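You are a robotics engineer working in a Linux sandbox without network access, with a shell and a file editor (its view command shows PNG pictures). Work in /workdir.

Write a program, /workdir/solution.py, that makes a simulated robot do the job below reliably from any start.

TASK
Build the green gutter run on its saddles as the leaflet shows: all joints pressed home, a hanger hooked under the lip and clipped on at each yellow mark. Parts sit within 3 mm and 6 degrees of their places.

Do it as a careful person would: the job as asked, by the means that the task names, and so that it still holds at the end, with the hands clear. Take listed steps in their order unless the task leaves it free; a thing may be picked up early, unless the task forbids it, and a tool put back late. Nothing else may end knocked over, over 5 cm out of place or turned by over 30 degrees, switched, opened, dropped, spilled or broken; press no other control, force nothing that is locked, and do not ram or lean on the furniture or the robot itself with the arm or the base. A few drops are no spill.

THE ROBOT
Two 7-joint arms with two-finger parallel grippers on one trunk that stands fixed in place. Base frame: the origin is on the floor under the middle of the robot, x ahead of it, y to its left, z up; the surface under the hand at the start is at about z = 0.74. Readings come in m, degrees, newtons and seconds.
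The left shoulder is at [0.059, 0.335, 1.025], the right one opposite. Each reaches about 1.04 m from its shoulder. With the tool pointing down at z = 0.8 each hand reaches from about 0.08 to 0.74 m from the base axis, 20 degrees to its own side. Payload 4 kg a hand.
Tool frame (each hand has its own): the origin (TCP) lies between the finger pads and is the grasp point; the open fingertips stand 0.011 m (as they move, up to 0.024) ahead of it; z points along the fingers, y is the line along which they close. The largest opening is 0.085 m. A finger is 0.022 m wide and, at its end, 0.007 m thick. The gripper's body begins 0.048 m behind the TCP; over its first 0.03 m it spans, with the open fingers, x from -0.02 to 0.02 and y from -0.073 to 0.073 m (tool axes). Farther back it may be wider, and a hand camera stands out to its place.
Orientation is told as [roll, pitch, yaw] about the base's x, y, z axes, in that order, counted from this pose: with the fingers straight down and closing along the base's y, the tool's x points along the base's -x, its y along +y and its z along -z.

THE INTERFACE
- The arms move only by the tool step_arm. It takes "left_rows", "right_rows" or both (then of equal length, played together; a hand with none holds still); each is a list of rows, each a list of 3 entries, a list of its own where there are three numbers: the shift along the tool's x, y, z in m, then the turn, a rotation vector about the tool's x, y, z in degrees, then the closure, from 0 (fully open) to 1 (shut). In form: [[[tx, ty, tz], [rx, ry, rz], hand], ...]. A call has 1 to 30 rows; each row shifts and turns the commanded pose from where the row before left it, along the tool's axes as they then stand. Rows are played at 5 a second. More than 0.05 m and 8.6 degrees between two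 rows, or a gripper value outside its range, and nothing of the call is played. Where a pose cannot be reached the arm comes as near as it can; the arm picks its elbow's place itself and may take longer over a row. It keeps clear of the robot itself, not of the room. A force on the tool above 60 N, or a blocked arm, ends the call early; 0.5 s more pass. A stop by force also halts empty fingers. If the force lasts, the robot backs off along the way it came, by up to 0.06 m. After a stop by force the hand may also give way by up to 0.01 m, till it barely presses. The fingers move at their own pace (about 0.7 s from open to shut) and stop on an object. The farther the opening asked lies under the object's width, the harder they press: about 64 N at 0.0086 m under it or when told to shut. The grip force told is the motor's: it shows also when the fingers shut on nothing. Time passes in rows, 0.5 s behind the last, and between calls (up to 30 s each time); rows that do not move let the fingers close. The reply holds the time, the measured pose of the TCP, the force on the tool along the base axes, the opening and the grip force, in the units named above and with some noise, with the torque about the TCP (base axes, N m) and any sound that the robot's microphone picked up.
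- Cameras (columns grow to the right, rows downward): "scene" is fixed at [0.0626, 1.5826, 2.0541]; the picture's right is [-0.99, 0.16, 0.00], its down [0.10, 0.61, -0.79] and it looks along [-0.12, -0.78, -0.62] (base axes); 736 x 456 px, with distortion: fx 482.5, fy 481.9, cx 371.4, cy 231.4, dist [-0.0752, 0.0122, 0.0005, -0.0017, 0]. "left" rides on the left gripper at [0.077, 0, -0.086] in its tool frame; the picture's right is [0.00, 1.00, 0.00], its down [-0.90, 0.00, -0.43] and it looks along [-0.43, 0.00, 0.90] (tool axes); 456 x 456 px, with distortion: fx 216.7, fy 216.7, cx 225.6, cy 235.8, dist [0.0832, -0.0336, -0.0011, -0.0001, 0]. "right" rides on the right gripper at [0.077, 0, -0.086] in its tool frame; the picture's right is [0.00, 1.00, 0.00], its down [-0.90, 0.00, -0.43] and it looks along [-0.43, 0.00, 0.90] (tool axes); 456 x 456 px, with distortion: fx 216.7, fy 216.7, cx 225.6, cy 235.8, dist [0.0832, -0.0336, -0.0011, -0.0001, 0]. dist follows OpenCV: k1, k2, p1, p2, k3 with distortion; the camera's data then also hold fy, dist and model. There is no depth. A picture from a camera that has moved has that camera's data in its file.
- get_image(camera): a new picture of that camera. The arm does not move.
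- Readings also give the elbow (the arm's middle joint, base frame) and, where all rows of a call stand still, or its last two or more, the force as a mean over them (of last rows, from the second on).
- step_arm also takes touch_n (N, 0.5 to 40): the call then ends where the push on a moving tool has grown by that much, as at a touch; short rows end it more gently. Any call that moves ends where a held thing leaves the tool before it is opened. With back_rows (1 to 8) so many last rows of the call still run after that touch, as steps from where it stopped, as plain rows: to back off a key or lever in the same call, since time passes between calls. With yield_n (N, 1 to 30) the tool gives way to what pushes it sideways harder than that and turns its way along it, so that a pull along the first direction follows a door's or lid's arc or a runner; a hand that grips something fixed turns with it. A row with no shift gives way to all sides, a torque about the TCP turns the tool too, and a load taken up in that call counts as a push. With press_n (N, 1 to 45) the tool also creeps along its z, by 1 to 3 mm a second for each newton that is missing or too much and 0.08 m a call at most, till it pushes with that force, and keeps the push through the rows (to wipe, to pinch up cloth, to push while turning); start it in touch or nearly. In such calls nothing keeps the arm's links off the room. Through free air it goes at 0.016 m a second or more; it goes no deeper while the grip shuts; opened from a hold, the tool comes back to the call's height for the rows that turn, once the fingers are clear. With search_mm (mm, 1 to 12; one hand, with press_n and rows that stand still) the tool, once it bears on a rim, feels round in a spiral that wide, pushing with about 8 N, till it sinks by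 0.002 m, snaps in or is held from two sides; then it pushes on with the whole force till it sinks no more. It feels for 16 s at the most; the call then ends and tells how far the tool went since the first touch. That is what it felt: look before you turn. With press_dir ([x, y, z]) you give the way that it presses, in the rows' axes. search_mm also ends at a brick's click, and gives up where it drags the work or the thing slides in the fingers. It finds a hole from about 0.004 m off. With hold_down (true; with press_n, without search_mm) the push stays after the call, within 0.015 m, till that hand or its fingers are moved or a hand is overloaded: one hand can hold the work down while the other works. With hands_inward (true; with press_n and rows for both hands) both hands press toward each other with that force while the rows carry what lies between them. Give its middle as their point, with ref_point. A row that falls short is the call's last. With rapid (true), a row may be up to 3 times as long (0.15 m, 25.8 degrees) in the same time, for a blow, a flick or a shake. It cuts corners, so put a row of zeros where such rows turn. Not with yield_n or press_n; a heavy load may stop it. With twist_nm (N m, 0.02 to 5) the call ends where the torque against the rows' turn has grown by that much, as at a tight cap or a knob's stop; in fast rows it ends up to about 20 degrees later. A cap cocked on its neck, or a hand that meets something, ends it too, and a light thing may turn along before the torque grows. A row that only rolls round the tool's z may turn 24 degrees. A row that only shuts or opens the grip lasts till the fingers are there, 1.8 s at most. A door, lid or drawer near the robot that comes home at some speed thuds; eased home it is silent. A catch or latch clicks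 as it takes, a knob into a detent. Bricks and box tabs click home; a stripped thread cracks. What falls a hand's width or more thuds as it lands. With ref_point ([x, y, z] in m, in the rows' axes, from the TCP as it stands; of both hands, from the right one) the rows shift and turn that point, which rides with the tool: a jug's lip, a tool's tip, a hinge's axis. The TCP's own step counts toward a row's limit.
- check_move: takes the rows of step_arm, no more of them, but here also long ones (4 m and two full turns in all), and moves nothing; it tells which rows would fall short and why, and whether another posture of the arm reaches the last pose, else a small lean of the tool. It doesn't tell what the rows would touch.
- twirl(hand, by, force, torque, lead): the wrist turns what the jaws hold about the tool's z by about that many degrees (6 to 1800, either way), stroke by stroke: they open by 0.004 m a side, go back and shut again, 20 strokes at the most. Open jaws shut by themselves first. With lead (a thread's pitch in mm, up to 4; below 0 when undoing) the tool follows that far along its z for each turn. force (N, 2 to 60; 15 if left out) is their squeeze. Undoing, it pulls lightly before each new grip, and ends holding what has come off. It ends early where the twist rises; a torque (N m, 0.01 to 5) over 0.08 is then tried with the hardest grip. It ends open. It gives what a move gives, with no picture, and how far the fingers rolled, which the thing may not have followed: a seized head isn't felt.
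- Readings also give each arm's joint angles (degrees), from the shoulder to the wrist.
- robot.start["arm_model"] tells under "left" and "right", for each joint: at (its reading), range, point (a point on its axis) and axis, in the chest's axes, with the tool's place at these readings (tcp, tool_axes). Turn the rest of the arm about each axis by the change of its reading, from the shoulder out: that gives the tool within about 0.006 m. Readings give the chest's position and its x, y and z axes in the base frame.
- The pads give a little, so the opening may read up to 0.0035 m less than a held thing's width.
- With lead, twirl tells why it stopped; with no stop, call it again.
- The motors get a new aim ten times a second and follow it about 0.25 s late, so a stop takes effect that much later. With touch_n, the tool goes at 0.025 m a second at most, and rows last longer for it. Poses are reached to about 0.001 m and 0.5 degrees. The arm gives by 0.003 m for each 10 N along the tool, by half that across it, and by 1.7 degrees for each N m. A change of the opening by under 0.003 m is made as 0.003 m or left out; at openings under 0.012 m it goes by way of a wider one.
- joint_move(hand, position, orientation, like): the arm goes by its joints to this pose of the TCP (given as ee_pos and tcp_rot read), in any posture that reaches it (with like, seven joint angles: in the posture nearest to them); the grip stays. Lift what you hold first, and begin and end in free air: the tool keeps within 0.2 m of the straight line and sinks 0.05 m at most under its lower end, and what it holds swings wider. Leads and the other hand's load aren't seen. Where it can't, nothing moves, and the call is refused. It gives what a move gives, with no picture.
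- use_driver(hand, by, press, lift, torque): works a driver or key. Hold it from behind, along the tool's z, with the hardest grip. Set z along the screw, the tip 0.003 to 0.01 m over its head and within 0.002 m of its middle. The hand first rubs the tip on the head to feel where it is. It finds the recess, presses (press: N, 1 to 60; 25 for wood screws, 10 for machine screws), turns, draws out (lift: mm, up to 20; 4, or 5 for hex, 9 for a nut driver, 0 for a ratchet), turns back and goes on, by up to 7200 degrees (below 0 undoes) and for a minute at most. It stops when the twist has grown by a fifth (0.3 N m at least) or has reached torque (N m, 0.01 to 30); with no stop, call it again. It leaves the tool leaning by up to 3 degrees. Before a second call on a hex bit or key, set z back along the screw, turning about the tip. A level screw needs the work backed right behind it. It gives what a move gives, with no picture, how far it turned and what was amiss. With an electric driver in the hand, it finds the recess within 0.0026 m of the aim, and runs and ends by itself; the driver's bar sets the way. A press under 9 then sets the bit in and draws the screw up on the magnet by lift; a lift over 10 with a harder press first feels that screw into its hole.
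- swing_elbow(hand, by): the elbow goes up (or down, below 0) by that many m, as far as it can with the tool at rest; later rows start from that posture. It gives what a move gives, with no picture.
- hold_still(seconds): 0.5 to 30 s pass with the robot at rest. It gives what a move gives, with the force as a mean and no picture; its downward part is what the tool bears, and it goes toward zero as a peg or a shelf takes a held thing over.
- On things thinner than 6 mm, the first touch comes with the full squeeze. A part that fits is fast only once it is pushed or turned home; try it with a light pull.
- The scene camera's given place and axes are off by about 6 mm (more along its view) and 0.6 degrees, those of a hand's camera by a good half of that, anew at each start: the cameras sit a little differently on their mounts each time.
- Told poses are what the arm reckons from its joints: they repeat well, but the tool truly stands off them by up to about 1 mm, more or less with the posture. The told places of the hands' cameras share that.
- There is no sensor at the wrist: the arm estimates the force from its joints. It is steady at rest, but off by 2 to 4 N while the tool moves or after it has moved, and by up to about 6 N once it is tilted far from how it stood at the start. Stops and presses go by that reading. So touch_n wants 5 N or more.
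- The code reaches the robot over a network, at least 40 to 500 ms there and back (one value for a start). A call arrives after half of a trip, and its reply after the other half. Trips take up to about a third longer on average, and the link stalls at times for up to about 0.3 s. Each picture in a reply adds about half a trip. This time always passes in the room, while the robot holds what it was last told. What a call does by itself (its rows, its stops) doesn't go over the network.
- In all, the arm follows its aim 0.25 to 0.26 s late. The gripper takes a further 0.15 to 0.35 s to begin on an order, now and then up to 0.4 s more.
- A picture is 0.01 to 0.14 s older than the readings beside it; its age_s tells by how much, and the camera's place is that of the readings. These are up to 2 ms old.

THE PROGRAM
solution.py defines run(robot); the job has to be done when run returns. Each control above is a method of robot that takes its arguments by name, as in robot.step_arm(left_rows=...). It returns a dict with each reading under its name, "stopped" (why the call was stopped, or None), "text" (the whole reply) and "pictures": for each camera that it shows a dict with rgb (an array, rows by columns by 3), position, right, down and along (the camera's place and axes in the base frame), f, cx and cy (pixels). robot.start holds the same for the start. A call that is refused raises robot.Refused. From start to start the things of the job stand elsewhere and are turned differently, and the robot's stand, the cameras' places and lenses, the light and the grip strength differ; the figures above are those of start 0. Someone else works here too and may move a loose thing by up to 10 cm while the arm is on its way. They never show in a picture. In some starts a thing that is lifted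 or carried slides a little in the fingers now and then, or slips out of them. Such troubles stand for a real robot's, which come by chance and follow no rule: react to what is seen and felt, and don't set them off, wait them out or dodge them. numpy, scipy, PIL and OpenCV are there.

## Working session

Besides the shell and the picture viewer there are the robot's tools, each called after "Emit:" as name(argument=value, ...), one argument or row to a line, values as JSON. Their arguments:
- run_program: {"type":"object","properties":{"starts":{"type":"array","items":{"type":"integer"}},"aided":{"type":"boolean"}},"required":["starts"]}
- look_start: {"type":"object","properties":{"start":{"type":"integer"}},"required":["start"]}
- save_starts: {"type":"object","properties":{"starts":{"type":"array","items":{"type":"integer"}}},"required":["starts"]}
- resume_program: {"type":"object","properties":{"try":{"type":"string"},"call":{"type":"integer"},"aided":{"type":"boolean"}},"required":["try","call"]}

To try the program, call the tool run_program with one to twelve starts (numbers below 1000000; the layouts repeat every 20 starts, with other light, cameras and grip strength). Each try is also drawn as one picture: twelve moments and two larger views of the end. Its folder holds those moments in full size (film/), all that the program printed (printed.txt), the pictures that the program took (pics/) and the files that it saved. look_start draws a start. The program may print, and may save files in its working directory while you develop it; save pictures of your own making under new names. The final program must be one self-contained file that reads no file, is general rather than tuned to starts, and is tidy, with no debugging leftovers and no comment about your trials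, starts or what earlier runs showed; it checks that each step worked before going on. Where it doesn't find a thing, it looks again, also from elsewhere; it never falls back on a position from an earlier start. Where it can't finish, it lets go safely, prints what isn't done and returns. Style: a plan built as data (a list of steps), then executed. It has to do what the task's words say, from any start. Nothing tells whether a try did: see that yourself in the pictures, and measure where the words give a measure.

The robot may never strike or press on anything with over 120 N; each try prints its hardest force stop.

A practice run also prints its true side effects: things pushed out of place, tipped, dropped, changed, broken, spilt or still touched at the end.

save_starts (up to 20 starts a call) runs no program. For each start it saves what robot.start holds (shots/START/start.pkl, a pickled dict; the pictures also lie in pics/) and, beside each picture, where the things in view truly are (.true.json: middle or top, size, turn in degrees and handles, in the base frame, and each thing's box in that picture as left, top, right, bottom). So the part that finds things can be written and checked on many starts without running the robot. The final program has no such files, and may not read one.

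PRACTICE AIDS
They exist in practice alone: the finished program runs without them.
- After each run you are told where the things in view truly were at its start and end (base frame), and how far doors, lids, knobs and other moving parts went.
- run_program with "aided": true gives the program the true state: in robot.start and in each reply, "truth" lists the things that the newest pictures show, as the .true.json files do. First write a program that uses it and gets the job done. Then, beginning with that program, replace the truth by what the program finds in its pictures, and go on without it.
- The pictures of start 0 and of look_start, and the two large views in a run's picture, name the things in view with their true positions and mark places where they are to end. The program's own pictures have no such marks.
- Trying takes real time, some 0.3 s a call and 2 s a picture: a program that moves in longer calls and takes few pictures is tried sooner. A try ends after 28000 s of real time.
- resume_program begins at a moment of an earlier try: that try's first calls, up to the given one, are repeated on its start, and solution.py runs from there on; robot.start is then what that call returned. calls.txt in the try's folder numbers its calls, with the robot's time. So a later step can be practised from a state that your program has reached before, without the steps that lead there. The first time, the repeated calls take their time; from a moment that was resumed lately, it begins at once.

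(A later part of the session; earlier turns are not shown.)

```bash
cd /workdir && cat src/i_hands.py
```

```text
# ---------------------------------------------------------------- taking, carrying and laying down

STEEPEST = 60  # the most that a hand leans to turn a part over


class Handling(Bench):

    @property
    def loose(self):
        return [part for part in self.parts if part not in self.run]

    def fits(self, room, T, grip, closed=None):
        """Whether the hand has room to come in along its fingers to a tool pose, and to shut there."""
        for width, back in (closed or grip.width, 0), *((grip.opening, back) for back in (0, 15, 30, 50, 75, 110, 160)):
            points = apply(T @ at(z=-back), hand_shape(round(width)).cloud)
            if points[:, 2].min() < self.level - 10 or room.touches(points, 2.5 if closed else 3):
                return False
        return apply(inv(self.board.T), points)[:, 0].max() < 200

    def shun(self, T):
        """A cost that keeps a grip that has failed from being tried again at once."""
        return 40 * sum(far < 10 and angle < 20 for far, angle in (apart(T, miss) for miss in self.misses))

    def choose(self, parts, arms, places):
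        """A part, hand and grip with room to take the part and reach to bring it to these places on the run."""
        options = []
        for part in parts:
            for rank, grip in enumerate(part.grips):
                for twin in part.twins(15):
                    T = twin @ grip.tool
                    poses = [T, T @ at(z=-50), *(self.long.T @ place @ grip.tool for place in places)]
                    cost = rank + sum(apart(T, poses[-1])) / 30 + self.shun(T)
                    options += [(cost + max(map(arm.stretch, poses)) / 30, part, twin, arm, grip)
                                for arm in arms if lean_of(T) < 50 and all(map(arm.reaches, poses))]
        rooms = {part: Room(self.without(part)) for part in parts}
        for _, part, twin, arm, grip in sorted(options, key=lambda option: option[0]):
            if self.fits(rooms[part], twin @ grip.tool, grip):
                part.T = twin
                return part, arm, grip
        return None

    def above(self, T):
        """The tool pose, back along the fingers, at which the open hand is over everything."""
        relief, points = Relief(self.things, 8), hand_shape(85).cloud
        poses = [T @ at(z=-back) for back in range(45, 250, 15)]
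        return next((B for B in poses if relief.room(apply(B, points)) > 12), poses[-1])

    def look_again(self, part, arm, grip):
        """Brings the hand over a part for a last look. Returns False if the part is no longer where it was."""
        arm.jaws(OPEN)
        before, views = part.T, []
        normal = part.T[:3, 1] * -np.sign(part.shape.middle[1])
        attitudes = [None, (0, -25, 180)]
        if part.slot is not None and abs(normal[2]) < 0.5:  # from above, a standing cap is seen only edge on
            attitudes = [(lean * normal[1], -lean * normal[0], 180) for lean in (-30, 30)]
        for attitude in attitudes:
            self.travel(arm, self.viewpoint(arm, part.middle, attitude, 190) if attitude else self.above(part.T @ grip.tool))
            views.append(self.rig.look(arm))
            if fit([part], views, self.things, vec(4, 4, 0.1, 0.3, 0.3, 4), reaches=(9, 5, 3, 2)) > SEEN:
                if part.shape.is_round:
                    part.T = spun_like(part.T, before)
                return part.shape.gap(before, part.T) < 5
            part.T = before
        self.misses.append(part.T @ grip.tool)
        part.lose()
        return False

    def pick(self, part, arm, grip):
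        """Grips a part. Returns False if it is no longer where it was."""
        if not self.look_again(part, arm, grip):
            return False
        T = part.T @ grip.tool
        if apart(arm.T, T)[1] > 8 or np.hypot(*(inv(T) @ arm.T)[:2, 3]) > 15:
            self.travel(arm, self.above(T))
        arm.jaws(grip.opening)
        arm.settle(T @ at(z=-42), speed=80)
        self.grasp(part, arm, grip, T, blocked=arm.go(T, touch_n=14, may_stop=True))
        self.lift_off(arm)
        return True

    def grasp(self, part, arm, grip, T, blocked=None):
        """Shuts the fingers on a part, with the tool at this pose, and checks by their opening that they have it."""
        if not blocked:
            arm.jaws(grip.shut)
        if blocked or abs(arm.width - grip.width) > (3.5 if grip.width > 2 else 1.7) or arm.width < 0.8:
            arm.jaws(grip.opening)
            self.misses.append(T)
            part.lose()
            raise Trouble(f"the fingers missed the {part.name}")
        off = unscrew(inv(arm.T) @ T) * (1, 0, 1, 0, 1, 0)  # the pads centre the part and turn it square to them
        arm.load, arm.grip, arm.held, arm.likeness = part, grip, screw(off) @ inv(grip.tool), None
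        part.T, arm.trail = arm.T @ arm.held, []

    def draw_out(self, arm):
        """Slides a part that has just been gripped out from under whatever overhangs it."""
        others = self.without(arm.load) if arm.load.slot is None else self.without(arm.load, self.board)
        room, points = Room(others), apply(arm.T, arm.bulk[::2])

        def scrape(shift):
            aside = np.linspace((0, 0, 7), (*shift, 7), int(np.linalg.norm(shift) / 3) + 2)
            path = np.r_[aside, np.linspace((*shift, 7), (*shift, 140), 45)]
            return np.sum((4 - room.distances(points + path[:, None], 4).min(axis=0)) ** 2) + np.linalg.norm(shift) / 2

        if scrape((0, 0)) > 4:
            x, y = self.long.T[:2, :2].T
            shifts = [far * (np.cos(a) * x + np.sin(a) * y) for far in (0, 8, 20, 36, 45, 80) for a in np.arange(8 if far else 1) * np.pi / 4]
            arm.go(at(z=7) @ arm.aim, at(*min(shifts, key=scrape), 7) @ arm.aim, speed=40)

    def lift_off(self, arm):
        """Notes how a part that has just been gripped looks in the hand: before it can slide, unless it is hidden there."""

        def in_view(lift):
            eye = apply(arm.T, EYE)
            rays = apply(arm.load.T, arm.load.shape.cloud[::5]) - eye
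            return np.mean(cast(eye + (0, 0, lift), rays, self.without(arm.load))[1] < 0.95) < 0.15

        wanted = arm.load.slot is None  # a cap is looked at by the other hand
        if wanted and in_view(0):
            arm.likeness = Likeness(self.rig.look(arm), arm.load)
        self.draw_out(arm)
        if wanted and arm.likeness is None:
            arm.go(at(z=next(filter(in_view, range(0, 120, 10)), 120) + 10) @ arm.aim, speed=100)
            arm.likeness = Likeness(self.rig.look(arm), arm.load)
        arm.trail = []

    def take(self, parts, arms, places):
        """Takes one of these parts so that it can be brought to these places; returns the hand that has it."""
        for _ in range(10):
            for part in parts:
                if part.T is None:
                    self.seek(part)
            choice = self.choose(parts, arms, places)
            if choice is None:
                self.free_up(parts[0])
            elif self.pick(*choice):
                return choice[1]
        raise Trouble(f"the {parts[0].name} cannot be taken")

    def tool_for(self, arm, place):
        """The tool pose that has the held part at this place in the long gutter's frame."""
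        return self.long.T @ place @ inv(arm.held)

    def bring(self, arm, place):
        """Carries the held part to a place by the run, and sets it there by sight."""
        self.travel(arm, self.tool_for(arm, place))
        self.aim_at(arm, place)

    def aim_at(self, arm, place):
        for _ in range(3):
            self.sight(arm)
            off = arm.load.shape.gap(arm.load.T, self.long.T @ place)
            arm.aim = arm.T
            arm.settle(self.tool_for(arm, place), speed=30, spin=10)
            if off < 3:
                break
        arm.tare()

    def let_go(self, arm, opening=None):
        arm.load = None
        arm.jaws(opening or arm.grip.opening)

    # ---- laying down and turning over

    def free_spots(self, part):
        """The roomiest places on the board's front strip."""
        points = np.concatenate([apply(inv(self.board.T) @ thing.T, thing.shape.cloud) for thing in self.without(part)])
        spots = np.array([(x, y) for x in (-165, -150, -180) for y in range(-480, 290, 15)], float)
        room = cKDTree(points[points[:, 2] > BOARD_TOP + 3, :2]).query(spots)[0].clip(None, 90)
        far = np.abs(spots - (-165, apply(inv(self.board.T), part.middle)[1])) @ (0.7, 0.04)
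        chosen = []
        for spot in spots[np.argsort(far - room)]:
            if len(chosen) < 7 and all(np.linalg.norm(spot - other) > 40 for other in chosen):
                chosen.append(spot)
        return chosen

    def restings(self, part, tool):
        """The ways to hold a part so that it falls into one of its rests when let go, each as a cost and an orientation.

        tool is the tool's pose in the part's frame. The orientation is None for a cap's slot."""
        for rank, (rest, basin) in enumerate(part.rests):
            lean, axis = lean_of(rest @ tool), unit(np.cross((0, 0, -1), (rest @ tool)[:3, 2]))
            for tilt in {max(lean - most, 0) for most in (45, STEEPEST)}:
                for heading in (0, 30, -30, 60, -60, 90, -90, 135, -135, 180) if tilt <= basin else ():
                    cost = 150 * rank + 1.5 * tilt + (lean - tilt) / 2 + abs(heading) / 5
                    if part.slot is None or rank:
                        yield cost, turn("z", heading) @ screw(np.r_[0, 0, 0, -np.radians(tilt) * axis]) @ rest
                    elif heading == 0:
                        yield cost, None

    def landing(self, part, arm, grip, orientation, spots, room):
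        """The tool pose with which a hand can lay a part down in this orientation, if there is one."""
        if orientation is None:
            places = [self.board.T @ at(x) @ part.slot for x in (0, -45, 30)]
        else:
            middle, low = apply(orientation, part.shape.middle), apply(orientation, part.shape.cloud)[:, 2].min()
            places = [self.board.T @ at(*(spot - middle[:2]), BOARD_TOP - low) @ orientation for spot in spots]
        for place in places:
            T, points = place @ grip.tool, apply(place, part.shape.cloud[::3])
            if (arm.reaches(T) and arm.reaches(T @ at(z=-70)) and arm.reaches(at(z=60) @ T)
                    and (orientation is None or not room.touches(points + (0, 0, 13), 12)) and self.fits(room, T, grip)):
                return T
        return None

    def set_down(self, arm, T):
        """Lowers the held part till the board bears it, feeling for the gap of a slot, and lets go."""
        part, place = arm.load, T @ arm.held
        standing = part.slot is not None and place[2, 2] > 0.9
        self.travel(arm, at(z=55) @ T, sag=35)
        if standing and arm.grip not in part.grips:
            self.sight_swing(arm)
            T = place @ inv(arm.held)
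            arm.settle(at(z=30) @ T, speed=60)
        arm.go(at(z=-2) @ T, touch_n=7, may_stop=True)
        if standing and arm.T[2, 3] > T[2, 3] + 9:
            arm.feel_for_gap()
        arm.go(arm.T, speed=20)
        self.let_go(arm)
        part.lose()
        self.withdraw(arm, 90)

    def put_down(self, arm):
        """Lays down what a hand holds, as well as its grip allows."""
        part, spots, room = arm.load, self.free_spots(arm.load), Room(self.without(arm.load))
        grip = Grip(inv(arm.held), arm.grip.opening, arm.grip.shut, arm.grip.width)
        as_held = inv(self.board.T) @ pose(rotation=part.T[:3, :3])
        for _, orientation in [*sorted(self.restings(part, grip.tool), key=lambda entry: entry[0]), (0, as_held)]:
            T = self.landing(part, arm, grip, orientation, spots, room)
            if T is not None:
                return self.set_down(arm, T)
        return self.set_down(arm, at(z=-Relief(self.without(part)).room(apply(arm.T, arm.bulk))) @ arm.T)

    def relay(self, part):
        """Takes a part any way it can be taken and lays it down in a better way. Returns False if there is none."""
        room, whole_room, spots = Room(self.without(part)), Room(self.things), self.free_spots(part)
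        options = [(cost + lean_of(T) / 2 + grip.weakness(part.shape) + self.shun(T), twin, grip, orientation)
                   for twin in part.twins(45) for grip in part.pinches for T in [twin @ grip.tool]
                   if lean_of(T) <= STEEPEST and grip.weakness(part.shape) < 90
                   for cost, orientation in self.restings(part, grip.tool)]
        free = {}
        for _, twin, grip, orientation in sorted(options, key=lambda option: option[0]):
            T, key = twin @ grip.tool, (id(twin), grip)
            for arm in sorted(self.rig.arms, key=lambda arm: -arm.sign * T[1, 3]):
                if not (arm.reaches(T) and arm.reaches(T @ at(z=-70))):
                    continue
                if key not in free:
                    free[key] = self.fits(room, T, grip) and self.fits(whole_room, T, grip, grip.width + 8)
                landing = self.landing(part, arm, grip, orientation, spots, room) if free[key] else None
                if landing is not None and arm.can_pass(at(z=120) @ T, T, at(z=60) @ T, at(z=60) @ landing, landing):
                    part.T = twin
                    if self.pick(part, arm, grip):
                        self.set_down(arm, landing @ inv(grip.tool) @ inv(arm.held))
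                    return True
        return False

    def free_up(self, part):
        """Lays a part so that it can be taken, or else moves a neighbour out of the way."""
        room = Room([part])
        near = [other for other in self.loose if other is part or other.T is not None and other.slot is None
                and room.touches(apply(other.T, other.shape.cloud), 70)]
        for other in sorted(near, key=lambda other: np.linalg.norm(other.middle - part.middle)):
            if self.relay(other):
                self.inspect()
                if self.off_saddles:
                    raise Trouble("the run has been pushed off its saddles")
                if other.T is None:
                    self.seek(other)
                return
        raise Trouble(f"there is no way to take the {part.name}")
```

```bash
cd /workdir && cat src/j_steps.py
```

```text
# ---------------------------------------------------------------- the steps

SIDE = 15.0  # from the TCP to the flat side of the open gripper
SADDLE = -238.0  # the near face of the short gutter's first saddle
HARDEST = 54  # the most that a joint is pressed with
ATTEMPTS = 5  # at each step
HOOKING = [(-30, 110, 30), (-36, 64, 30), (-47, 63.5, 30), (-52, 65, 30), (-56.5, 67, 22), (-59, 67.5, 15), (-58, 67.5, 8),
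           (-55, 67, 4), (-54, 67, 0)]  # the way of a hanger's heel: x, z and tilt


def hanger_place(y, x, z, tilt):
    """A hanger whose heel, the foot of its hook, is at this place, with its back end raised by the tilt."""
    return at(x, y, z) @ turn("y", -tilt) @ at(58.5, 0, -6)


class Job(Handling):

    # ---- pressing

    def along(self, arm, by):
        """The arm's aim, shifted along the run."""
        return at(*(by * self.long.T[:3, 1])) @ arm.aim

    def end_post(self, arm, yaw, end, gap):
        """Where the side of an open gripper stands square before an end of the run."""
        return self.long.T @ at(8, end + arm.sign * (SIDE + gap), -5) @ down(yaw)

    def stand_by(self, arm, yaw, end):
        arm.jaws(OPEN)
        self.travel(arm, at(z=125) @ self.end_post(arm, yaw, end, 13))
        if self.track_run([self.rig.look(arm)]) < GLIMPSED and arm is self.left:
            raise Trouble("the long gutter is not where it should be")
        post = self.end_post(arm, yaw, end, 13)
        arm.go(at(z=125) @ post, at(z=30) @ post, speed=100)
        if arm.go(post, touch_n=14, may_stop=True):
            raise Trouble("something is in the way at the gutter's end")
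        arm.tare()
        self.posted.append(arm)

    def hold(self, arm, grips):
        """Takes hold of the run with the first of these grips that the hand can reach."""
        room = Room(self.things)
        grip = next((grip for grip in grips if arm.reaches(at(z=60) @ self.long.T @ grip.tool)
                     and self.fits(room, self.long.T @ grip.tool, grip, 14)), None)
        if grip is None:
            raise Trouble(f"the {arm.side} hand finds no hold on the run")
        arm.jaws(grip.opening)
        self.travel(arm, self.above(self.long.T @ grip.tool))
        arm.settle(self.long.T @ grip.tool @ at(z=-48), speed=80)
        if arm.go(self.long.T @ grip.tool, touch_n=14, may_stop=True):
            raise Trouble("the fingers met something at the run")
        arm.jaws(0)
        arm.tare()
        self.posted.append(arm)

    def squeeze(self, part, share=1.0, square=(), most=HARDEST):
        """Both hands press toward each other, harder and harder, until a part snaps home. Returns whether it did.

        With a share under 1, the right hand takes only that much of the push and a saddle the rest.
        The hands that are to stay square work against the tilt that the push gives them."""
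        arms, attitudes = self.rig.arms, {arm: arm.aim[:3, :3] for arm in square}
        span = self.left.T[1, 3] - self.right.T[1, 3]
        try:
            for want in range(5, most + 1, 4):
                if self.rig.snaps or self.left.T[1, 3] - self.right.T[1, 3] < span - 22:
                    break
                pushes = vec(*(arm.sign * arm.force @ self.long.T[:3, 1] for arm in arms))
                steps = (0.7 * (want * vec(1, share) - (pushes if share < 1 else pushes.mean()))).clip(-3, 4)
                # An arm that lags far behind its aim soon counts as blocked, so the last push is a brief one.
                last = most == HARDEST and (want > most - 4 or max(apart(arm.T, arm.aim)[0] for arm in arms) > 32)
                if last:
                    steps = max(most - pushes[0], 8) * vec(1, share ** 0.5)
                goals = {arm: self.along(arm, -arm.sign * step) for arm, step in zip(arms, steps.clip(None, 20))}
                for arm, attitude in attitudes.items():
                    goals[arm] = goals[arm] @ screw(0.7 * unscrew(pose(rotation=arm.T[:3, :3].T @ attitude)))
                if self.rig.go({arm: [T] for arm, T in goals.items()}, speed=100 if last else 15, pause=2, may_stop=True) or last:
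                    break
        finally:
            if self.rig.snaps:
                self.join(part)
            self.rig.go({arm: [arm.T] for arm in self.rig.arms}, speed=40, pause=2, may_stop=True)
        return part in self.run

    def press_home(self, arm, part, **how):
        """Lifts a sleeve that has come in low till it bears the gutter's end, which sets its height, and presses it on."""
        for _ in range(3):
            arm.go(at(z=4.5) @ arm.aim, speed=10)
            if self.squeeze(part, **how):
                return
        raise Trouble(f"the {part.name} does not snap")

    def press_down(self, arm, is_home):
        """Presses straight down, harder and harder, until a part is home. Returns whether it is."""
        start = arm.aim
        for _ in range(14):
            if is_home() or arm.force[2] > HARDEST or arm.go(at(z=-4) @ arm.aim, speed=25, may_stop=True):
                break
        home = is_home()
        arm.go(start, speed=60, may_stop=True)
        return home

    def join(self, part):
        """Counts a part as fixed to the run."""
        part.T = self.long.T @ part.seat
        self.run.append(part)
        self.rig.snaps = 0
        for arm in self.rig.arms:
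            arm.load, arm.trail = None, []

    def lies_at(self, part, place, within):
        if part.T is None:
            self.seek(part)
        return part.shape.gap(part.T, self.long.T @ place) < within

    # ---- the leaflet's steps

    def put_joiner(self, joiner):
        """The joiner is held by its lip, and a saddle backs its floor against the other hand's push."""
        left, right = self.rig.arms
        self.take([joiner], [right], [joiner.seat])
        self.stand_by(left, 90, LONG)
        self.bring(right, at(0, -38, -2) @ joiner.seat)
        left.go(self.end_post(left, 90, LONG, 0), speed=20)
        self.slide_on(right, at(z=-2) @ joiner.seat)
        self.shift_run(SADDLE + JOINER + 4 - (inv(self.board.T) @ self.long.T @ joiner.seat)[1, 3])
        self.press_home(right, joiner, share=0.53)
        # The press leaves a strain in the grip that can spring the joint; it is let out while the joint is kept shut.
        left.go(self.along(left, -7), speed=15)
        self.let_go(right)
        self.withdraw(right)
        left.go(self.along(left, 17), speed=20)
        self.place_run(self.long.T @ at(y=-2))
        self.raise_hands()

    def shift_run(self, by):
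        """Both hands, which have the run between them, slide it along its saddles."""
        self.rig.go({arm: [self.along(arm, by)] for arm in self.rig.arms}, speed=30, pause=2)
        self.place_run(self.long.T @ at(y=by))

    def slide_on(self, arm, place):
        """Slides the held part along the run into its place, against the other hand.

        Where its rim catches, it is drawn back and tried a little to one side."""
        clear, goal = arm.aim, self.tool_for(arm, place)
        for x, z in ((0, 0), (2, 0), (-2, 0), (0, 2), (2, 2), (-2, 2), (0, -2)):
            aside = at(*self.long.T[:3, :3] @ (x, 0, z))
            arm.go(*([aside @ clear] if x or z else []), aside @ goal, speed=20, pause=2)
            if sum(hand.sign * (hand.T[1, 3] - hand.aim[1, 3]) for hand in self.rig.arms) < 7:  # else both are held apart
                if x or z:
                    arm.go(goal, speed=10)
                return
            arm.go(aside @ clear, speed=30)
        raise Trouble(f"the {arm.load.name} catches on the way in")

    def put_short(self, short):
        left, right = self.rig.arms
        if not self.lies_at(short, at(y=-4) @ short.seat, 6):
            self.take([short], [right], [short.seat])
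            self.stand_by(left, 90, LONG)
            astray = inv(self.board.T @ self.home) @ self.long.T
            saddled = inv(astray) @ at(y=astray[1, 3] - 38) @ short.seat
            self.bring(right, at(z=16) @ saddled)
            right.go(self.tool_for(right, at(z=1.5) @ saddled), touch_n=8, may_stop=True)
            if not self.lies_at(short, saddled, 5):
                raise Trouble("the short gutter does not sink into its saddles")
            right.go(self.tool_for(right, at(0, -36, 1) @ short.seat), speed=20)
            left.go(self.end_post(left, 90, LONG, 0), speed=20)
            self.slide_on(right, at(0, -2, 0.5) @ short.seat)
            self.let_go(right)
            self.withdraw(right)
        else:
            self.stand_by(left, 90, LONG)
            left.go(self.end_post(left, 90, LONG, 0), speed=20)
        end = (inv(self.long.T) @ short.T)[1, 3] - SHORT
        self.stand_by(right, 270, end)
        right.go(self.end_post(right, 270, end, 0), speed=20)
        self.shift_run(2 - (inv(self.board.T @ self.home) @ self.long.T)[1, 3])
        if not self.squeeze(short):
            raise Trouble("the short gutter does not snap")
        self.rig.go({arm: [self.along(arm, arm.sign * 10)] for arm in self.rig.arms}, speed=30)
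        self.raise_hands()

    def read_marks(self):
        for lean, y in ((-35, 0), (-25, 0), (-35, -160), (-35, 160)):
            arm = self.left if y > 0 else self.right
            self.travel(arm, self.viewpoint(arm, apply(self.long.T, (40, y - 257 * (y == 0), 0)), (0, lean, 180), 220))
            views = [self.rig.look(arm)]
            self.track_run(views)
            for gutter in (self.long, self.named("short gutter")):
                for mark in yellow_marks(gutter, views, self.without(gutter)):
                    mark += (inv(self.long.T) @ gutter.T)[1, 3]
                    if all(abs(mark - known) > 20 for known in self.marks):
                        self.marks = sorted([*self.marks, mark])
            if len(self.marks) == 3:
                return
        raise Trouble("the three yellow marks are not found")

    def put_hanger(self, number):
        y = self.marks[number]
        way = [hanger_place(y, *point) for point in HOOKING]
        hangers = [part for part in self.loose if part.name == "hanger"]
        arm = self.take([part for part in hangers if part.last_seen is not None][:1] or hangers, self.rig.arms, [way[0], way[-1]])
        hanger = arm.load
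        hanger.seat = hanger_place(y, -55, 67.5, 0)
        self.bring(arm, way[0])
        arm.go(self.tool_for(arm, way[1]), speed=60)
        self.aim_at(arm, way[1])
        arm.go(*(self.tool_for(arm, place) for place in way[2:4]), speed=20, pause=0)
        self.sight(arm)
        arm.go(*(self.tool_for(arm, place) for place in way[3:6]), speed=20, spin=10, pause=0)
        self.sight(arm)
        if np.linalg.norm(arm.force) > 12:
            raise Trouble("the hanger's hook does not go under the lip")
        for place in way[5:]:
            arm.creep(self.tool_for(arm, place), speed=20, spin=10)
        arm.creep(at(z=-5) @ arm.aim, speed=25)
        arm.go(arm.T, speed=40)
        self.let_go(arm)
        self.press_clip(arm, hanger)

    def press_clip(self, arm, hanger):
        """Presses a hooked hanger's clip down over the back wall with the shut fingertips, which also feel its height."""
        hanger.T = self.long.T @ hanger.seat
        top = hanger.T @ at(61, 0, 30) @ leaning(15) @ at(z=-fingertip(0))
        self.withdraw(arm, 50)
        arm.jaws(0)
        arm.settle(at(z=20) @ top, speed=100)
        arm.tare()
        arm.go(at(z=-4) @ top, speed=25)
        clipped = self.press_down(arm, lambda: arm.force[2] > 18 and abs(arm.T[2, 3] - top[2, 3]) < 2.5)
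        self.withdraw(arm, 60)
        if not clipped:
            hanger.lose()
            raise Trouble("the hanger does not clip on")
        self.join(hanger)

    def lower_into(self, arm, heights):
        """Lowers the held part, by sight, through these heights over its seat and on till it is borne."""
        part = arm.load
        self.travel(arm, self.tool_for(arm, at(z=heights[0]) @ part.seat))
        for height in heights[1:]:
            self.aim_at(arm, at(z=height) @ part.seat)
        arm.go(self.tool_for(arm, part.seat), touch_n=9, may_stop=True)
        arm.go(arm.T, speed=20)
        if not self.lies_at(part, part.seat, 13):
            raise Trouble(f"the {part.name} does not go in")

    def put_outlet(self, outlet):
        if not self.lies_at(outlet, outlet.seat, 8):
            arm = self.take([outlet], self.rig.arms, [outlet.seat])
            self.lower_into(arm, (125, 90, 36))
            self.let_go(arm, 66)
            outlet.T = self.long.T @ outlet.seat
            arm.go(outlet.T @ at(z=70) @ down(180), speed=60)
        else:
            arm = min(self.rig.arms, key=lambda arm: arm.stretch(outlet.T @ down(180)))
            self.travel(arm, outlet.T @ at(z=150) @ down(180))
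        arm.jaws(44)
        arm.go(outlet.T @ at(z=65) @ down(180), speed=60)
        arm.tare()
        arm.go(outlet.T @ at(z=33 + fingertip(44)) @ down(180), speed=25)
        if not self.press_down(arm, lambda: self.rig.snaps > 0):
            outlet.lose()
            raise Trouble("the outlet does not snap")
        self.join(outlet)
        self.withdraw(arm, 100)

    def put_strainer(self, strainer):
        if not self.lies_at(strainer, strainer.seat, 4):
            arm = self.take([strainer], self.rig.arms, [strainer.seat])
            self.lower_into(arm, (115, 70, 28))
            self.let_go(arm, 68)
            self.withdraw(arm)
            agree = fit([strainer], [self.rig.look(arm)], self.things, vec(2, 2, 5, 4, 4, 0.1))
            if agree < SEEN or not self.lies_at(strainer, strainer.seat, 5):
                strainer.lose()
                raise Trouble("the strainer is not seen in the outlet")
        self.join(strainer)

    def carry_cap(self, arm):
        """Takes a cap to the run's end so low that, should it slip, it stands on the board before it leaves the pads."""
        cap = arm.load
        place = at(0, arm.sign * 45, -2) @ cap.seat
        for _ in range(4):
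            stand, way = arm.aim, self.way(arm, self.tool_for(arm, place))
            if arm.go(*way, touch_n=9, may_stop=True):
                arm.go(way[0], speed=30)
            else:
                self.sight_across(arm)
                if cap.shape.gap(arm.held, inv(arm.grip.tool)) < 10:
                    arm.trail = []
                    return
                stand = self.long.T @ at(z=cap.slot[2, 3] + 2) @ place @ arm.grip.tool
            arm.go(at(z=-2) @ stand, touch_n=7, may_stop=True)
            self.let_go(arm, 13)
            arm.settle(stand, speed=30)
            self.grasp(cap, arm, arm.grip, stand)
        raise Trouble(f"the {cap.name} keeps sliding in the fingers")

    def put_cap(self, cap):
        arm, other = self.rig.arms if cap.name == "left cap" else self.rig.arms[::-1]
        self.take([cap], [arm], [cap.seat])
        self.carry_cap(arm)
        if arm is self.left:
            end = self.named("short gutter").seat[1, 3] - SHORT
            self.stand_by(other, 90, end)
            other.go(self.end_post(other, 90, end, 0), speed=20)
        else:
            self.hold(other, cap_grips(self.named("left cap")))
        arm.settle(self.tool_for(arm, at(0, arm.sign * 22, -2) @ cap.seat), speed=40, spin=10)
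        arm.tare()
        self.slide_on(arm, at(0, arm.sign * 1.5, -2) @ cap.seat)
        low = arm.T[2, 3]
        self.press_home(arm, cap, square=[arm], most=45)
        arm.go(at(z=low + 3 - arm.T[2, 3]) @ arm.aim, speed=10)
        self.let_go(arm, 15)
        if arm is self.left:
            other.go(self.along(other, -10), speed=30)
        else:
            other.jaws(15)
        self.raise_hands()

    def carry_run(self, goal):
        """Both hands, which hold the run, take it to a pose in step with each other."""
        start, six = self.long.T, unscrew(inv(self.long.T) @ goal)
        shares = np.linspace(0, 1, int(self.long.shape.gap(start, goal) / 3) + 2)[1:]
        self.rig.go({arm: [start @ screw(share * six) @ inv(start) @ arm.aim for share in shares] for arm in self.rig.arms}, pause=0)
        self.place_run(goal)

    def centre_run(self, within=1.2):
        """Sets the run back where the long gutter lay at first, with a hand on the back wall near each end."""
        for leeway in (0, 0.5, 1, 1.5):
            self.inspect()
            home = self.board.T @ self.home
            if max(part.shape.gap(part.T, home @ inv(self.long.T) @ part.T) for part in self.run) < within + leeway:
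                return
            far = (-310, -225) if self.named("short gutter") in self.run else ()
            for arm, ys in (self.left, (70, 0, -30) if far else (140, 70, 0)), (self.right, far or (-95,)):
                cap = self.named(f"{arm.side} cap")
                self.hold(arm, wall_grips(ys) + (cap_grips(cap) if cap in self.run else []))
            goals = {arm: home @ inv(self.long.T) @ arm.T for arm in self.rig.arms}
            if self.off_saddles:  # it has to go over their cheeks
                for T in at(z=max(8, 16 + home[2, 3] - self.long.T[2, 3])) @ self.long.T, at(z=14) @ home, at(z=3) @ home:
                    self.carry_run(T)
            for _ in range(5):
                for arm in goals:
                    arm.aim = arm.T
                self.rig.go({arm: [T] for arm, T in goals.items()}, speed=15, spin=10, pause=2)
                if max(apart(arm.T, T)[0] for arm, T in goals.items()) < 0.7:
                    break
            self.place_run(home)
            for arm in goals:
                arm.jaws(18)
            for arm in goals:
                self.withdraw(arm)
                arm.jaws(OPEN)
            self.posted = []
        raise Trouble("the run does not come to lie in its place")

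    def stand_clear(self):
        """Backs both hands out and lays down what they hold."""
        for arm in sorted(self.rig.arms, key=lambda arm: bool(arm.load)):
            if arm.load:
                arm.retrace()
            elif arm.trail:
                arm.aim = arm.T
                arm.jaws(max(arm.width, 18))
                self.withdraw(arm)
        if self.home is not None:
            self.raise_hands()
        for arm in self.rig.arms:
            if arm.load:
                self.put_down(arm)
            arm.jaws(OPEN)

    def count_losses(self):
        """After a joint has come apart: finds the part that has to be put on again."""
        views = self.inspect()
        ends = [part for part in self.run[1:] if part.slot is not None]
        gone = [cap for cap in ends if fit([cap], views, self.things, vec(1, 1, 1, 1, 1, 1)) < SEEN]
        for part in gone or [part for part in self.run if part.name in ("joiner", "short gutter")][-1:]:
            self.run.remove(part)
            part.lose()
        self.rig.snaps = self.rig.pops = 0

    def recover(self):
        """Makes ready for another attempt: the hands empty, the run on its saddles."""
        self.stand_clear()
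        if self.rig.pops:
            self.count_losses()
        if self.home is not None:
            self.centre_run(6)


@dataclass
class Step:
    what: str
    action: Callable
    part: str = None  # the part that it puts on the run
    number: int = None  # which hanger
    failures: int = 0
    finished: bool = False

    def done(self, job):
        if self.part is None:
            return self.finished
        return sum(part.name == self.part for part in job.run) > (self.number or 0)

    def carry_out(self, job):
        arguments = [] if self.part is None else [job.named(self.part) if self.number is None else self.number]
        self.action(job, *arguments)
        self.finished = True


def plan():
    return [Step("find the board and the parts", Job.survey),
            Step("press the joiner onto the long gutter", Job.put_joiner, "joiner"),
            Step("press the short gutter into the joiner", Job.put_short, "short gutter"),
            Step("find the yellow marks", Job.read_marks),
            *(Step(f"hook and clip on hanger {number + 1}", Job.put_hanger, "hanger", number) for number in range(3)),
            Step("press the outlet into its hole", Job.put_outlet, "outlet"),
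            Step("set the strainer into the outlet", Job.put_strainer, "strainer"),
            Step("press on the left cap", Job.put_cap, "left cap"),
            Step("press on the right cap", Job.put_cap, "right cap"),
            Step("set the run in its place on the saddles", Job.centre_run)]


def execute(job, steps):
    """Carries out the steps in their order; after a trouble it goes on with the first one that is not done."""
    troubled, refused = False, job.rig.robot.Refused
    while todo := [step for step in steps if not step.done(job)]:
        step = todo[0]
        if step.failures == ATTEMPTS:
            with suppress(Trouble, refused):
                job.stand_clear()
            print("not done:", "; ".join(step.what for step in todo))
            return
        try:
            if troubled:
                job.recover()
            else:
                step.carry_out(job)
            troubled = False
        except (Trouble, refused) as trouble:
            print(f"{step.what}: {trouble}")
            troubled = True
            step.failures += 1
    print("the gutter run is built")


def run(robot):
    execute(Job(robot), plan())
```

```bash
cd /workdir && cat dev/hooks.py; cat dev/force.py; cat /tmp/d.py; cat /tmp/t.py; cat dev/lib.py; cat dev/off.py; cat dev/mkres.sh dev/lg.sh dev/sum.sh; ls dev
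```

```text
# ================= DEV HOOKS
import pickle,time,os,traceback
np.set_printoptions(suppress=True,precision=1,linewidth=200)
_log=open('log.txt','w',buffering=1)
J=open('joints.txt','w',buffering=1)
def log(*a): print(*a,file=_log)
class D: n=0; job=None; truth=None; pic=0; G=np.zeros(3); t0=time.time(); depth=0
_NAMES={'long gutter':'long','short gutter':'short','left cap':'left-hand','right cap':'right-hand'}
def _truth(t):
    if not D.truth or t.name=='board': return ''
    c=[u for u in D.truth if _NAMES.get(t.name,t.name) in u['name']]
    if not c: return ''
    p=apply(t.T,t.shape.cloud); m=t.middle; u=min(c,key=lambda u:np.linalg.norm(np.array(u['centre'])*1000-m))
    return f"err{m-np.array(u['centre'])*1000} y{u.get('yaw')} t{u.get('tilt')}"
def _pose(t): return f"{t.name} {t.middle-D.G} {Rot.from_matrix(t.T[:3,:3]).as_euler('xyz',degrees=True)}"
_call=Rig.call
def call(self,control,**k):
    r=_call(self,control,**k); D.n+=1; l=self.now
    s=' '.join(x for x in l['text'].split('\n') if x.startswith('heard') or 'reach' in x)
    out=f"#{D.n} [{l['clock']:.0f}]"
    for a in self.arms:
        if f'{a.side}_rows' in k or k.get('hand')==a.side:
            st=stance(a.T); out+=f" {a.side[0].upper()}{st[:3]-D.G}{st[3:]} F{a.force.round().astype(int)} w{a.width:.1f} d{apart(a.T,a.aim)[0]:.1f}"
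            J.write(f"{D.n} {a.side} {a.read('joint angles')} {a.read('elbow')*1000} {a.read('wrist_force')}\n")
    log(out,(r or '')[:90],s[:70]); return r
Rig.call=call
def look(self,arm):
    r=self.robot.get_image(camera=arm.side); D.n+=1; D.truth=r.get('truth'); pic=r['pictures'][arm.side]
    v=View(pic,arm.camera,[a.hand for a in self.arms]); v.n=D.n; j=D.job
    pickle.dump(dict(pic={k:(cv2.imencode('.png',x)[1] if k=='rgb' else x) for k,x in pic.items()},side=arm.side,truth=D.truth,hands=[(a.T,a.width) for a in self.arms],error=arm.camera.error,wood=arm.camera.wood,
        things=[(t.name,t.T) for t in j.things],load=[j.things.index(a.load) if a.load in j.things else None for a in self.arms],run=[j.things.index(t) for t in j.run if t in j.things]),open(f'v{D.n:03d}.pkl','wb'))
    log(f"#{D.n} look {arm.side}"); return v
Rig.look=look
def _wrapfit(f,name):
    def g(things,*a,**k):
        D.depth+=1; before=things[0].T
        try: r=f(things,*a,**k)
        finally: D.depth-=1
        if not D.depth:
            t=things[0]; mv='' if before is None else f"moved{t.middle-apply(before,t.shape.middle)}"
            log(f"     {name} {r:.2f} n{getattr(fit0,'n',0) or getattr(globals()['fit'],'n',0)} {getattr(globals()['best_fit'],'all','') if name=='best' else ''} {_pose(t)} {mv} {_truth(t)}")
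        return r
    return g
fit0=fit; fit=_wrapfit(fit,'fit'); best_fit=_wrapfit(best_fit,'best')
_init=Bench.__init__
def init(self,robot): D.job=self; _init(self,robot)
Bench.__init__=init
def _wrapstep(cls,name):
    f=getattr(cls,name)
    def g(self,*a,**k):
        log(f"--- {name} {[getattr(x,'name',getattr(x,'side',x)) for x in a if not isinstance(x,(list,tuple,np.ndarray))]} real {time.time()-D.t0:.0f}")
        try: r=f(self,*a,**k)
        except Exception as e:
            log('!!!',name,type(e).__name__,e if isinstance(e,Trouble) else traceback.format_exc()); raise
        if name=='find_board': D.G=np.r_[np.round(self.long.T[:2,3]/10)*10,788]
        if name in('survey','read_marks'): log('marks',np.array(self.marks),'level',self.level,[a.camera.error for a in self.rig.arms])
        return r
    setattr(cls,name,g)
for _n in dir(Job):
    if _n.startswith('put_') or _n in STEPS_LOGGED: _wrapstep(Job,_n)

_follow=Likeness.follow
def follow(self,view,part,tool):
    r=_follow(self,view,part,tool); log(f"     follow {r:.2f} {Likeness.info[0]} {_pose(part)} {_truth(part)}"); return r
Likeness.follow=follow

# state for resumed runs
def _save(job,name):
    pickle.dump(dict(G=D.G,things=[t.T for t in (job.board,job.long,*job.parts)],seats=[p.seat for p in job.parts],run=[job.parts.index(p) for p in job.run[1:]],home=job.home,marks=job.marks,
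        cams=[(a.camera.error,a.camera.wood) for a in job.rig.arms],closure=[a.closure for a in job.rig.arms],aims=[a.aim for a in job.rig.arms]),open(name,'wb'))
def _load(job,name):
    d=pickle.load(open(name,'rb')); D.G=d['G']
    for t,T in zip((job.board,job.long,*job.parts),d['things']): t.T=T
    for p,s in zip(job.parts,d['seats']): p.seat=s
    job.run+=[job.parts[i] for i in d['run']]; job.home=d['home']; job.marks=d['marks']
    for a,c,cl,aim in zip(job.rig.arms,d['cams'],d['closure'],d['aims']): a.camera.error,a.camera.wood=c; a.closure=cl; a.aim=aim
_carry=Step.carry_out
def carry_out(self,job):
    if job.home is not None: _save(job,f's{D.n:03d}.pkl')
    log(f'=== {self.what} (state {D.n})'); return _carry(self,job)
Step.carry_out=carry_out
_can=Arm.can_pass
def can_pass(self,*way):
    r=_can(self,*way); D.n+=1; log(f'#{D.n} can_pass',self.side,r,stance(way[1])-np.r_[D.G,0,0,0],stance(way[-1])-np.r_[D.G,0,0,0]); return r
Arm.can_pass=can_pass

# ---- forced drops: FORCE = {start_key: [(part name, share of the way, tilt about x, tilt about y)]}
class F: todo=None
_travel=Bench.travel
def travel(self,arm,goal,sag=0):
    if F.todo is None: F.todo=list(pick_force(self))
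    hit=next((f for f in F.todo if arm.load and f[0]==arm.load.name and f[1]!='under'),None)
    if hit and not sag:
        F.todo.remove(hit); name,share,tx,ty=hit
        way=self.way(arm,goal); a,b=stance(way[0]),stance(way[-2] if len(way)>1 else way[-1])
        s=a+(b-a)*share; s[3:5]+=(tx,ty); s[2]+=0.6*np.hypot(tx,ty)
        arm.go(way[0],from_stance(s),speed=150); log('FORCED DROP',hit)
        part=arm.load; arm.load=None; arm.jaws(OPEN); arm.load=part; arm.aim,arm.trail=arm.T,[]
        raise arm.lose()
    return _travel(self,arm,goal,sag)
Bench.travel=travel
_slide=Job.slide_on
def slide_on(self,arm,place):
    hit=next((f for f in F.todo or [] if f[0]==arm.load.name and f[1]=='under'),None)
    if hit:
        arm.go(at(z=-9)@arm.aim,at(z=-9)@self.tool_for(arm,place),speed=30)
        F.todo.remove(hit); log('FORCED DROP',hit); part=arm.load; arm.load=None; arm.jaws(18); arm.load=part
        raise arm.lose()
    _slide(self,arm,place)
Job.slide_on=slide_on
def run(robot):
    job=Job(robot); job.survey()
    rng=np.random.default_rng(int(abs(robot.start['pictures']['scene']['position'][0])*1e6)%9973)
    s=job.named('strainer'); arm=job.take([s],job.rig.arms,[s.seat])
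    for inside in (0,1):
        tilt=turn('z',rng.uniform(-50,50)+(0 if inside else 0))@turn('y',rng.choice([-1,1])*38) if not inside else turn('x',rng.choice([-1,1])*30)@turn('y',rng.uniform(-25,25))
        if inside: break
    inside=rng.random()<0.5
    if inside: place=at(20,rng.choice([-60,70]),25)@turn('x',rng.choice([-1,1])*rng.uniform(25,35))@turn('y',rng.uniform(-20,20))
    else: place=at(-140,rng.uniform(220,250),-20)@turn('z',rng.uniform(-80,80))@turn('y',rng.choice([-40,45]))
    log('DROP',inside,place)
    job.travel(arm,job.tool_for(arm,place)); job.let_go(arm,80); job.withdraw(arm,90); s.lose()
    with suppress(Trouble): job.seek(s)
exec(open('/workdir/dev/lib.py').read())
np.set_printoptions(precision=2)
def meridians():
    P,D=[],[]
    for (r0,z0),(r1,z1) in zip(CAGE[1:-2],CAGE[2:-1]):
        n=max(1,round(np.hypot(r1-r0,z1-z0)/3))
        for s in (np.arange(n)+0.5)/n:
            for a in np.arange(40)*np.pi/20:
                r,z=r0+s*(r1-r0),z0+s*(z1-z0); P.append((r*np.cos(a),r*np.sin(a),z-37.7)); D.append(unit(vec((r1-r0)*np.cos(a),(r1-r0)*np.sin(a),z1-z0)))
    return np.array(P),np.array(D)
P,Dn=meridians()
def wire_score(T,views,fields):
    p=apply(T,P); d=Dn@T[:3,:3].T; out=[]
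    for v,f in zip(views,fields):
        uv=v.pixels(p); t=v.pixels(p+d)-uv; z=(t[:,0]+1j*t[:,1]); z=-z*z/(np.abs(z)**2+0.02)
        e=sample(f,uv); out.append(np.mean(e[:,0]*z.real+e[:,1]*z.imag))
    return np.mean(out)
def test(run,ns,c):
    vs=[loadv(run,n) for n in ns]; views=[v for v,_ in vs]
    fields=[cv2.GaussianBlur(edge_field(v),(0,0),1.0) for v in views]
    rng=np.random.default_rng(0); Rs=Rot.random(200,random_state=0).as_matrix()
    Ts=[pose(c+(3,-4,3),R) for R in Rs]; sc=np.array([wire_score(T,views,fields) for T in Ts])
    seen=[]
    for k in np.argsort(-sc):
        if any(Ts[k][:3,2]@a>0.7 for a in seen): continue
        seen.append(Ts[k][:3,2])
        f=lambda x:Ts[k]@screw(np.r_[x[:3],x[3:]/30,0])
        r=minimize(lambda x:-wire_score(f(x),views,fields),np.zeros(5),method='Nelder-Mead',options=dict(initial_simplex=4*np.tri(6,5,-1),xatol=0.3,fatol=1e-3))
        T=f(r.x); print(round(sc[k],3),round(-r.fun,3),(T[:3,3]-c).round(1),T[:3,2])
        if len(seen)>5: break
    print()
if __name__=='__main__':
    test('088_start333',(271,273,275,277),vec(525,160,818))
    test('078_start302',(286,288,290,292),None or np.array(tr(loadv('078_start302',292)[0],Thing('strainer',SH()['strainer'],at(0,0,0)))['centre'])*1000)
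import glob,pickle,time,sys,os
os.chdir('/workdir')
for _f in sorted(glob.glob('/workdir/src/[a-y]_*.py')): exec(compile(open(_f).read(),_f,'exec'),globals())
np.set_printoptions(suppress=True,precision=2,linewidth=170)
def truth(T,name): return [t for t in T if name in t['name']]
def tile(ims,cols,out='/workdir/pics/m.png'):
    h=max(i.shape[0] for i in ims);w=max(i.shape[1] for i in ims);rows=(len(ims)+cols-1)//cols
    M=np.zeros((h*rows,w*cols,3),np.uint8)
    for k,i in enumerate(ims): M[k//cols*h:k//cols*h+i.shape[0],k%cols*w:k%cols*w+i.shape[1]]=i
    cv2.imwrite(out,M)
import functools
hand_shape=functools.lru_cache(None)(hand_shape)
def shapes(): return dict(long=gutter_shape(LONG,HOLE),short=gutter_shape(SHORT),joiner=joiner_shape(),lcap=cap_shape(-1),rcap=cap_shape(1),hanger=hanger_shape(),outlet=outlet_shape(),strainer=strainer_shape(),board=board_shape())
def true_things(T,S):
    out=[]
    for t in T:
        n=t['name']; c=np.array(t['centre'])*1000; yaw=t.get('yaw',0)
        if 'long' in n: out.append(Thing('long',S['long'],pose(c)@turn('z',yaw+90)@at(0,0,-45)))
        elif 'short' in n: out.append(Thing('short',S['short'],pose(c)@turn('z',yaw)@at(0,0,-45)))
        elif 'joiner' in n: out.append(Thing('joiner',S['joiner'],pose(c)@turn('z',yaw)@at(0,0,-43)))
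        elif 'left-hand' in n: out.append(Thing('lcap',S['lcap'],pose(c)@at(0,7,-43)))
        elif 'right-hand' in n: out.append(Thing('rcap',S['rcap'],pose(c)@at(0,-7,-43)))
        elif 'hanger' in n: out.append(Thing('hanger',S['hanger'],pose(c)@turn('z',yaw+90)@at(0,0,-21)))
        elif 'outlet' in n: out.append(Thing('outlet',S['outlet'],pose(c)@at(0,0,-16.5)))
        elif 'strainer' in n: out.append(Thing('strainer',S['strainer'],pose(c)@at(0,0,-37.5)))
    return out
def handthings(hands): return [Thing('hand',hand_shape(round(w)),pose(p,R)) for p,R,w in hands]
def load_survey(f,S):
    d=pickle.load(open(f,'rb')); G=d['G']; cf=f.replace('.pkl','_cal.pkl')
    cams=pickle.load(open(cf,'rb')) if os.path.exists(cf) else {}
    views=[]; out={}
    for side in ('left','right'):
        cam=Camera(); vs=[View(v['pic'],cam,handthings(v['hands'])) for v in d['views'] if v['side']==side]
        if side in cams: cam.error,z=cams[side]
        else:
            xs,ys=np.meshgrid(np.arange(-245,105.),np.arange(-545,345.),indexing='ij'); grid=np.stack([xs+G[0],ys+G[1],0*xs],-1)
            z=calibrate(cam,vs[1:],grid,752.)
        out[side]=(cam.error,z); cam.level=z
        for i,v in enumerate(vs): v.side=side; v.tag=f'{side[0]}{i}'
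        views+=vs
    pickle.dump(out,open(cf,'wb'))
    T=list(d['start'])
    for v in d['views']:
        for t in v['truth'] or []:
            if not any(t['name']==u['name'] and t['centre']==u['centre'] for u in T): T.append(t)
    th=true_things(T,S); th.append(Thing('board',S['board'],at(round(G[0]/10)*10,G[1],788)))
    return views,th,G
PAL=np.array([(60,140,200),(0,160,0),(130,110,110),(255,200,200),(255,0,255),(255,255,255),(0,0,0),(0,255,255),(0,0,160),(70,70,70)],np.uint8)
def render(view,things,step=1):
    u,v=np.meshgrid(np.arange(0,456,step),np.arange(0,456,step)); rays=view.rays(np.stack([u,v],-1))*100
    st=np.concatenate([cast(view.T[:3,3],r,things+view.near)[0] for r in np.array_split(rays,20)])
    return st.reshape(u.shape)
def overlay(view,things,s=2,box=None,match=False,only=None,gain=1.0,edges=()):
    x0,y0,x1,y1=box or (0,0,456,456)
    im=cv2.resize((255*(view.rgb[y0:y1,x0:x1,::-1]/255)**(1/gain)).astype(np.uint8),None,fx=s,fy=s,interpolation=cv2.INTER_CUBIC)
    def dot(uv,c,r=1):
        for p in uv: cv2.circle(im,tuple(np.round(((p-(x0,y0)+0.5)*s-0.5)*8).astype(int)),int(r*8),c,-1,cv2.LINE_AA,3)
    for t in things:
        if only and t.name not in only: continue
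        o=Outline(view,t,[x for x in things if x is not t])
        if not len(o.points): continue
        p=view.pixels(o.points)
        if match:
            uv,c=o.match(np.eye(4),2); ok=(c>0.4)&(np.linalg.norm(uv-p,axis=1)<1); dot(p[ok],(0,255,255),0.6); dot(p[~ok],(0,0,255),0.6)
        else: dot(p,(0,0,255),0.6)
    for t in edges: dot(view.pixels(apply(t.T,t.shape.edge)).clip(-50,500),(255,255,0),0.5)
    cv2.putText(im,getattr(view,'tag',''),(4,16),0,0.55,(0,255,255),1)
    return im
def load_close(f,views,side=None):
    d=pickle.load(open(f,'rb')); p=np.array(d['pic']['position'])*1000
    r=d.get('read',{})
    if side is None:
        side=min(('left','right'),key=lambda s:np.linalg.norm(np.array(r[s+'_ee_pos'])*1000-p)) if 'left_ee_pos' in r else None
    v=View(d['pic'],next(v.camera for v in views if v.side==(side or 'left'))); v.side=side; v.tag=f.split('/')[-1][:-4]; v.truth=d.get('truth')
    E=np.eye(4); E[:3,:3]=np.array([[0,1,0],[-0.9026,0,-0.4305],[-0.4305,0,0.9026]]).T; E[:3,3]=(77,0,-86)
    v.tool=v.told@inv(E); v.near=[Thing('hand',hand_shape(85),v.tool)]
    return v
def around(view,t,pad=12):
    uv=view.pixels(apply(t.T,t.shape.cloud)); a=(uv.min(0)-pad).clip(0,456).astype(int); b=(uv.max(0)+pad).clip(0,456).astype(int); return (a[0],a[1],b[0],b[1])
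def zoom(view,th,t,size=600,**k):
    b=around(view,t); s=size/max(b[2]-b[0],b[3]-b[1]); return overlay(view,th,s,b,**k)
SIDE4=dict(h_s0='left',h_s1='left',h_top='left',j_top='right',j_y90='right',j_y90b='right',l_end='right',l_end2='left',l_top='left',lc_top='left',o_s1='left',o_s2='left',rc_in='right',rc_in2='right',rc_out='right',rc_top='right',s_end0='right',s_end1='right',sad_top='right',w_s='left',w_top='left')

# ---- v-files of runs
_SH={}
def SH():
    if not _SH:
        s=shapes(); _SH.update({'board':s['board'],'long gutter':s['long'],'short gutter':s['short'],'joiner':s['joiner'],'hanger':s['hanger'],'outlet':s['outlet'],'strainer':s['strainer'],'left cap':s['lcap'],'right cap':s['rcap']})
    return _SH
def loadv(run,n):
    f=glob.glob(f'/workdir/runs/{run}*/v{n:03d}.pkl')[0]; d=pickle.load(open(f,'rb')); pic=dict(d['pic']); pic['rgb']=cv2.imdecode(pic['rgb'],1)
    cam=Camera(); cam.error=d['error']; cam.wood=d['wood']
    v=View(pic,cam,[Thing('hand',hand_shape(round(w)),T) for T,w in d['hands']]); v.side=d['side']; v.tag=f'{run}.{n}'; v.truth=d['truth']
    k=0 if v.side=='left' else 1; v.tool=d['hands'][k][0]; v.width=d['hands'][k][1]
    th=[Thing(nm,SH()[nm],T) for nm,T in d['things']]; v.load=None if d['load'][k] is None else th[d['load'][k]]; v.run=[th[i] for i in d['run']]
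    return v,th
def tr(v,t):
    N={'long gutter':'long','short gutter':'short','left cap':'left-hand','right cap':'right-hand'}
    c=[u for u in v.truth or [] if N.get(t.name,t.name) in u['name']]
    return min(c,key=lambda u:np.linalg.norm(np.array(u['centre'])*1000-t.middle)) if c else None
exec(open('/workdir/dev/lib.py').read())
class FakeRobot:
    class Refused(Exception): pass
    def __init__(self):
        self.start=pickle.load(open(sorted(glob.glob('/workdir/shots/*/start.pkl'))[0],'rb'))
def loadjob(f):
    job=Job(FakeRobot()); d=pickle.load(open(f,'rb')); job.G=d['G']
    for t,T in zip((job.board,job.long,*job.parts),d['things']): t.T=T
    for p,s in zip(job.parts,d['seats']): p.seat=s
    job.run+=[job.parts[i] for i in d['run']]; job.home=d['home']; job.marks=d['marks']
    return job
#!/bin/bash
# mkres.sh RUN_startS STATE [nsteps] [extra.py] : build a solution that resumes at that state
cat > /tmp/res.py <<E
def run(robot):
    pics=robot.start.setdefault('pictures',{})
    for k in ('left','right'):
        if k not in pics: pics[k]=pickle.load(open('/workdir/shots/0/start.pkl','rb'))['pictures'][k]
    job=Job(robot); _load(job,'/workdir/runs/$1/s$(printf %03d $2).pkl'); D.n=$2
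    steps=plan()
    steps[0].finished=True
    if len(job.marks)==3: steps[3].finished=True
    todo=[s for s in steps if not s.done(job)][:${3:-20}]
    if 'prepare' in globals(): todo=prepare(job,todo) or todo
    execute(job,todo)
E
[ -n "$4" ] && cat $4 >> /tmp/res.py
cd /workdir; ./build.sh /tmp/res.py
#!/bin/bash
# lg.sh RUN_start from to : compact log by call number
f=$(ls -d /workdir/runs/$1*|head -1)/log.txt
awk -v a=$2 -v b=$3 '/^#/{n=substr($1,2)+0} n>=a&&n<=b' $f | grep -v " look " | sed -E 's/\[ +/[/g; s/ +/ /g; s/ \]/]/g; s/long gutter/run/' | cut -c1-${4:-200}
#!/bin/bash
# sum.sh RUN : the steps, troubles and searches of a run
for d in /workdir/runs/$1*; do echo "## $(basename $d)"; awk '/^#/{n=$1} /^(FORCED|!!!|--- (seek|relay|recover|put_down|free_up)|===)|^ +best/{print n, $0}' $d/log.txt | sed -E 's/\[ +/[/g; s/ +/ /g; s/ real [0-9]+//; s/n[0-9]+ \[[^]]*\]//' | grep -v "best.* cap" | cut -c1-${2:-130}; done
base.py
c1.py
cent.py
core.py
crop.py
dbg.py
e1.py
e10.py
e11.py
e12.py
e13.py
e14.py
e15.py
e16.py
e17.py
e18.py
e19.py
e2.py
e20.py
e21.py
e22.py
e23.py
e24.py
e25.py
e26.py
e27.py
e28.py
e29.py
e3.py
e30.py
e31.py
e32.py
e33.py
e4.py
e5.py
e6.py
e7.py
e8.py
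e9.py
ed.py
fix7.pkl
force.py
hang.py
hooks.py
lg.sh
lib.py
m1.py
m2.py
m3.py
mkres.sh
mont.py
moves.py
off.py
opt.py
plane.py
reseek.py
resurvey.py
snaps.py
src_049
src_052
src_055
src_058
src_062
src_076
src_077
src_086
src_088
sum.sh
sv.py
t1.py
t2.py
t3.py
t4.py
t5.py
t6.py
t7.py
t8.py
t9.py
tl.py
vis.py
woods.py
x1.py
```

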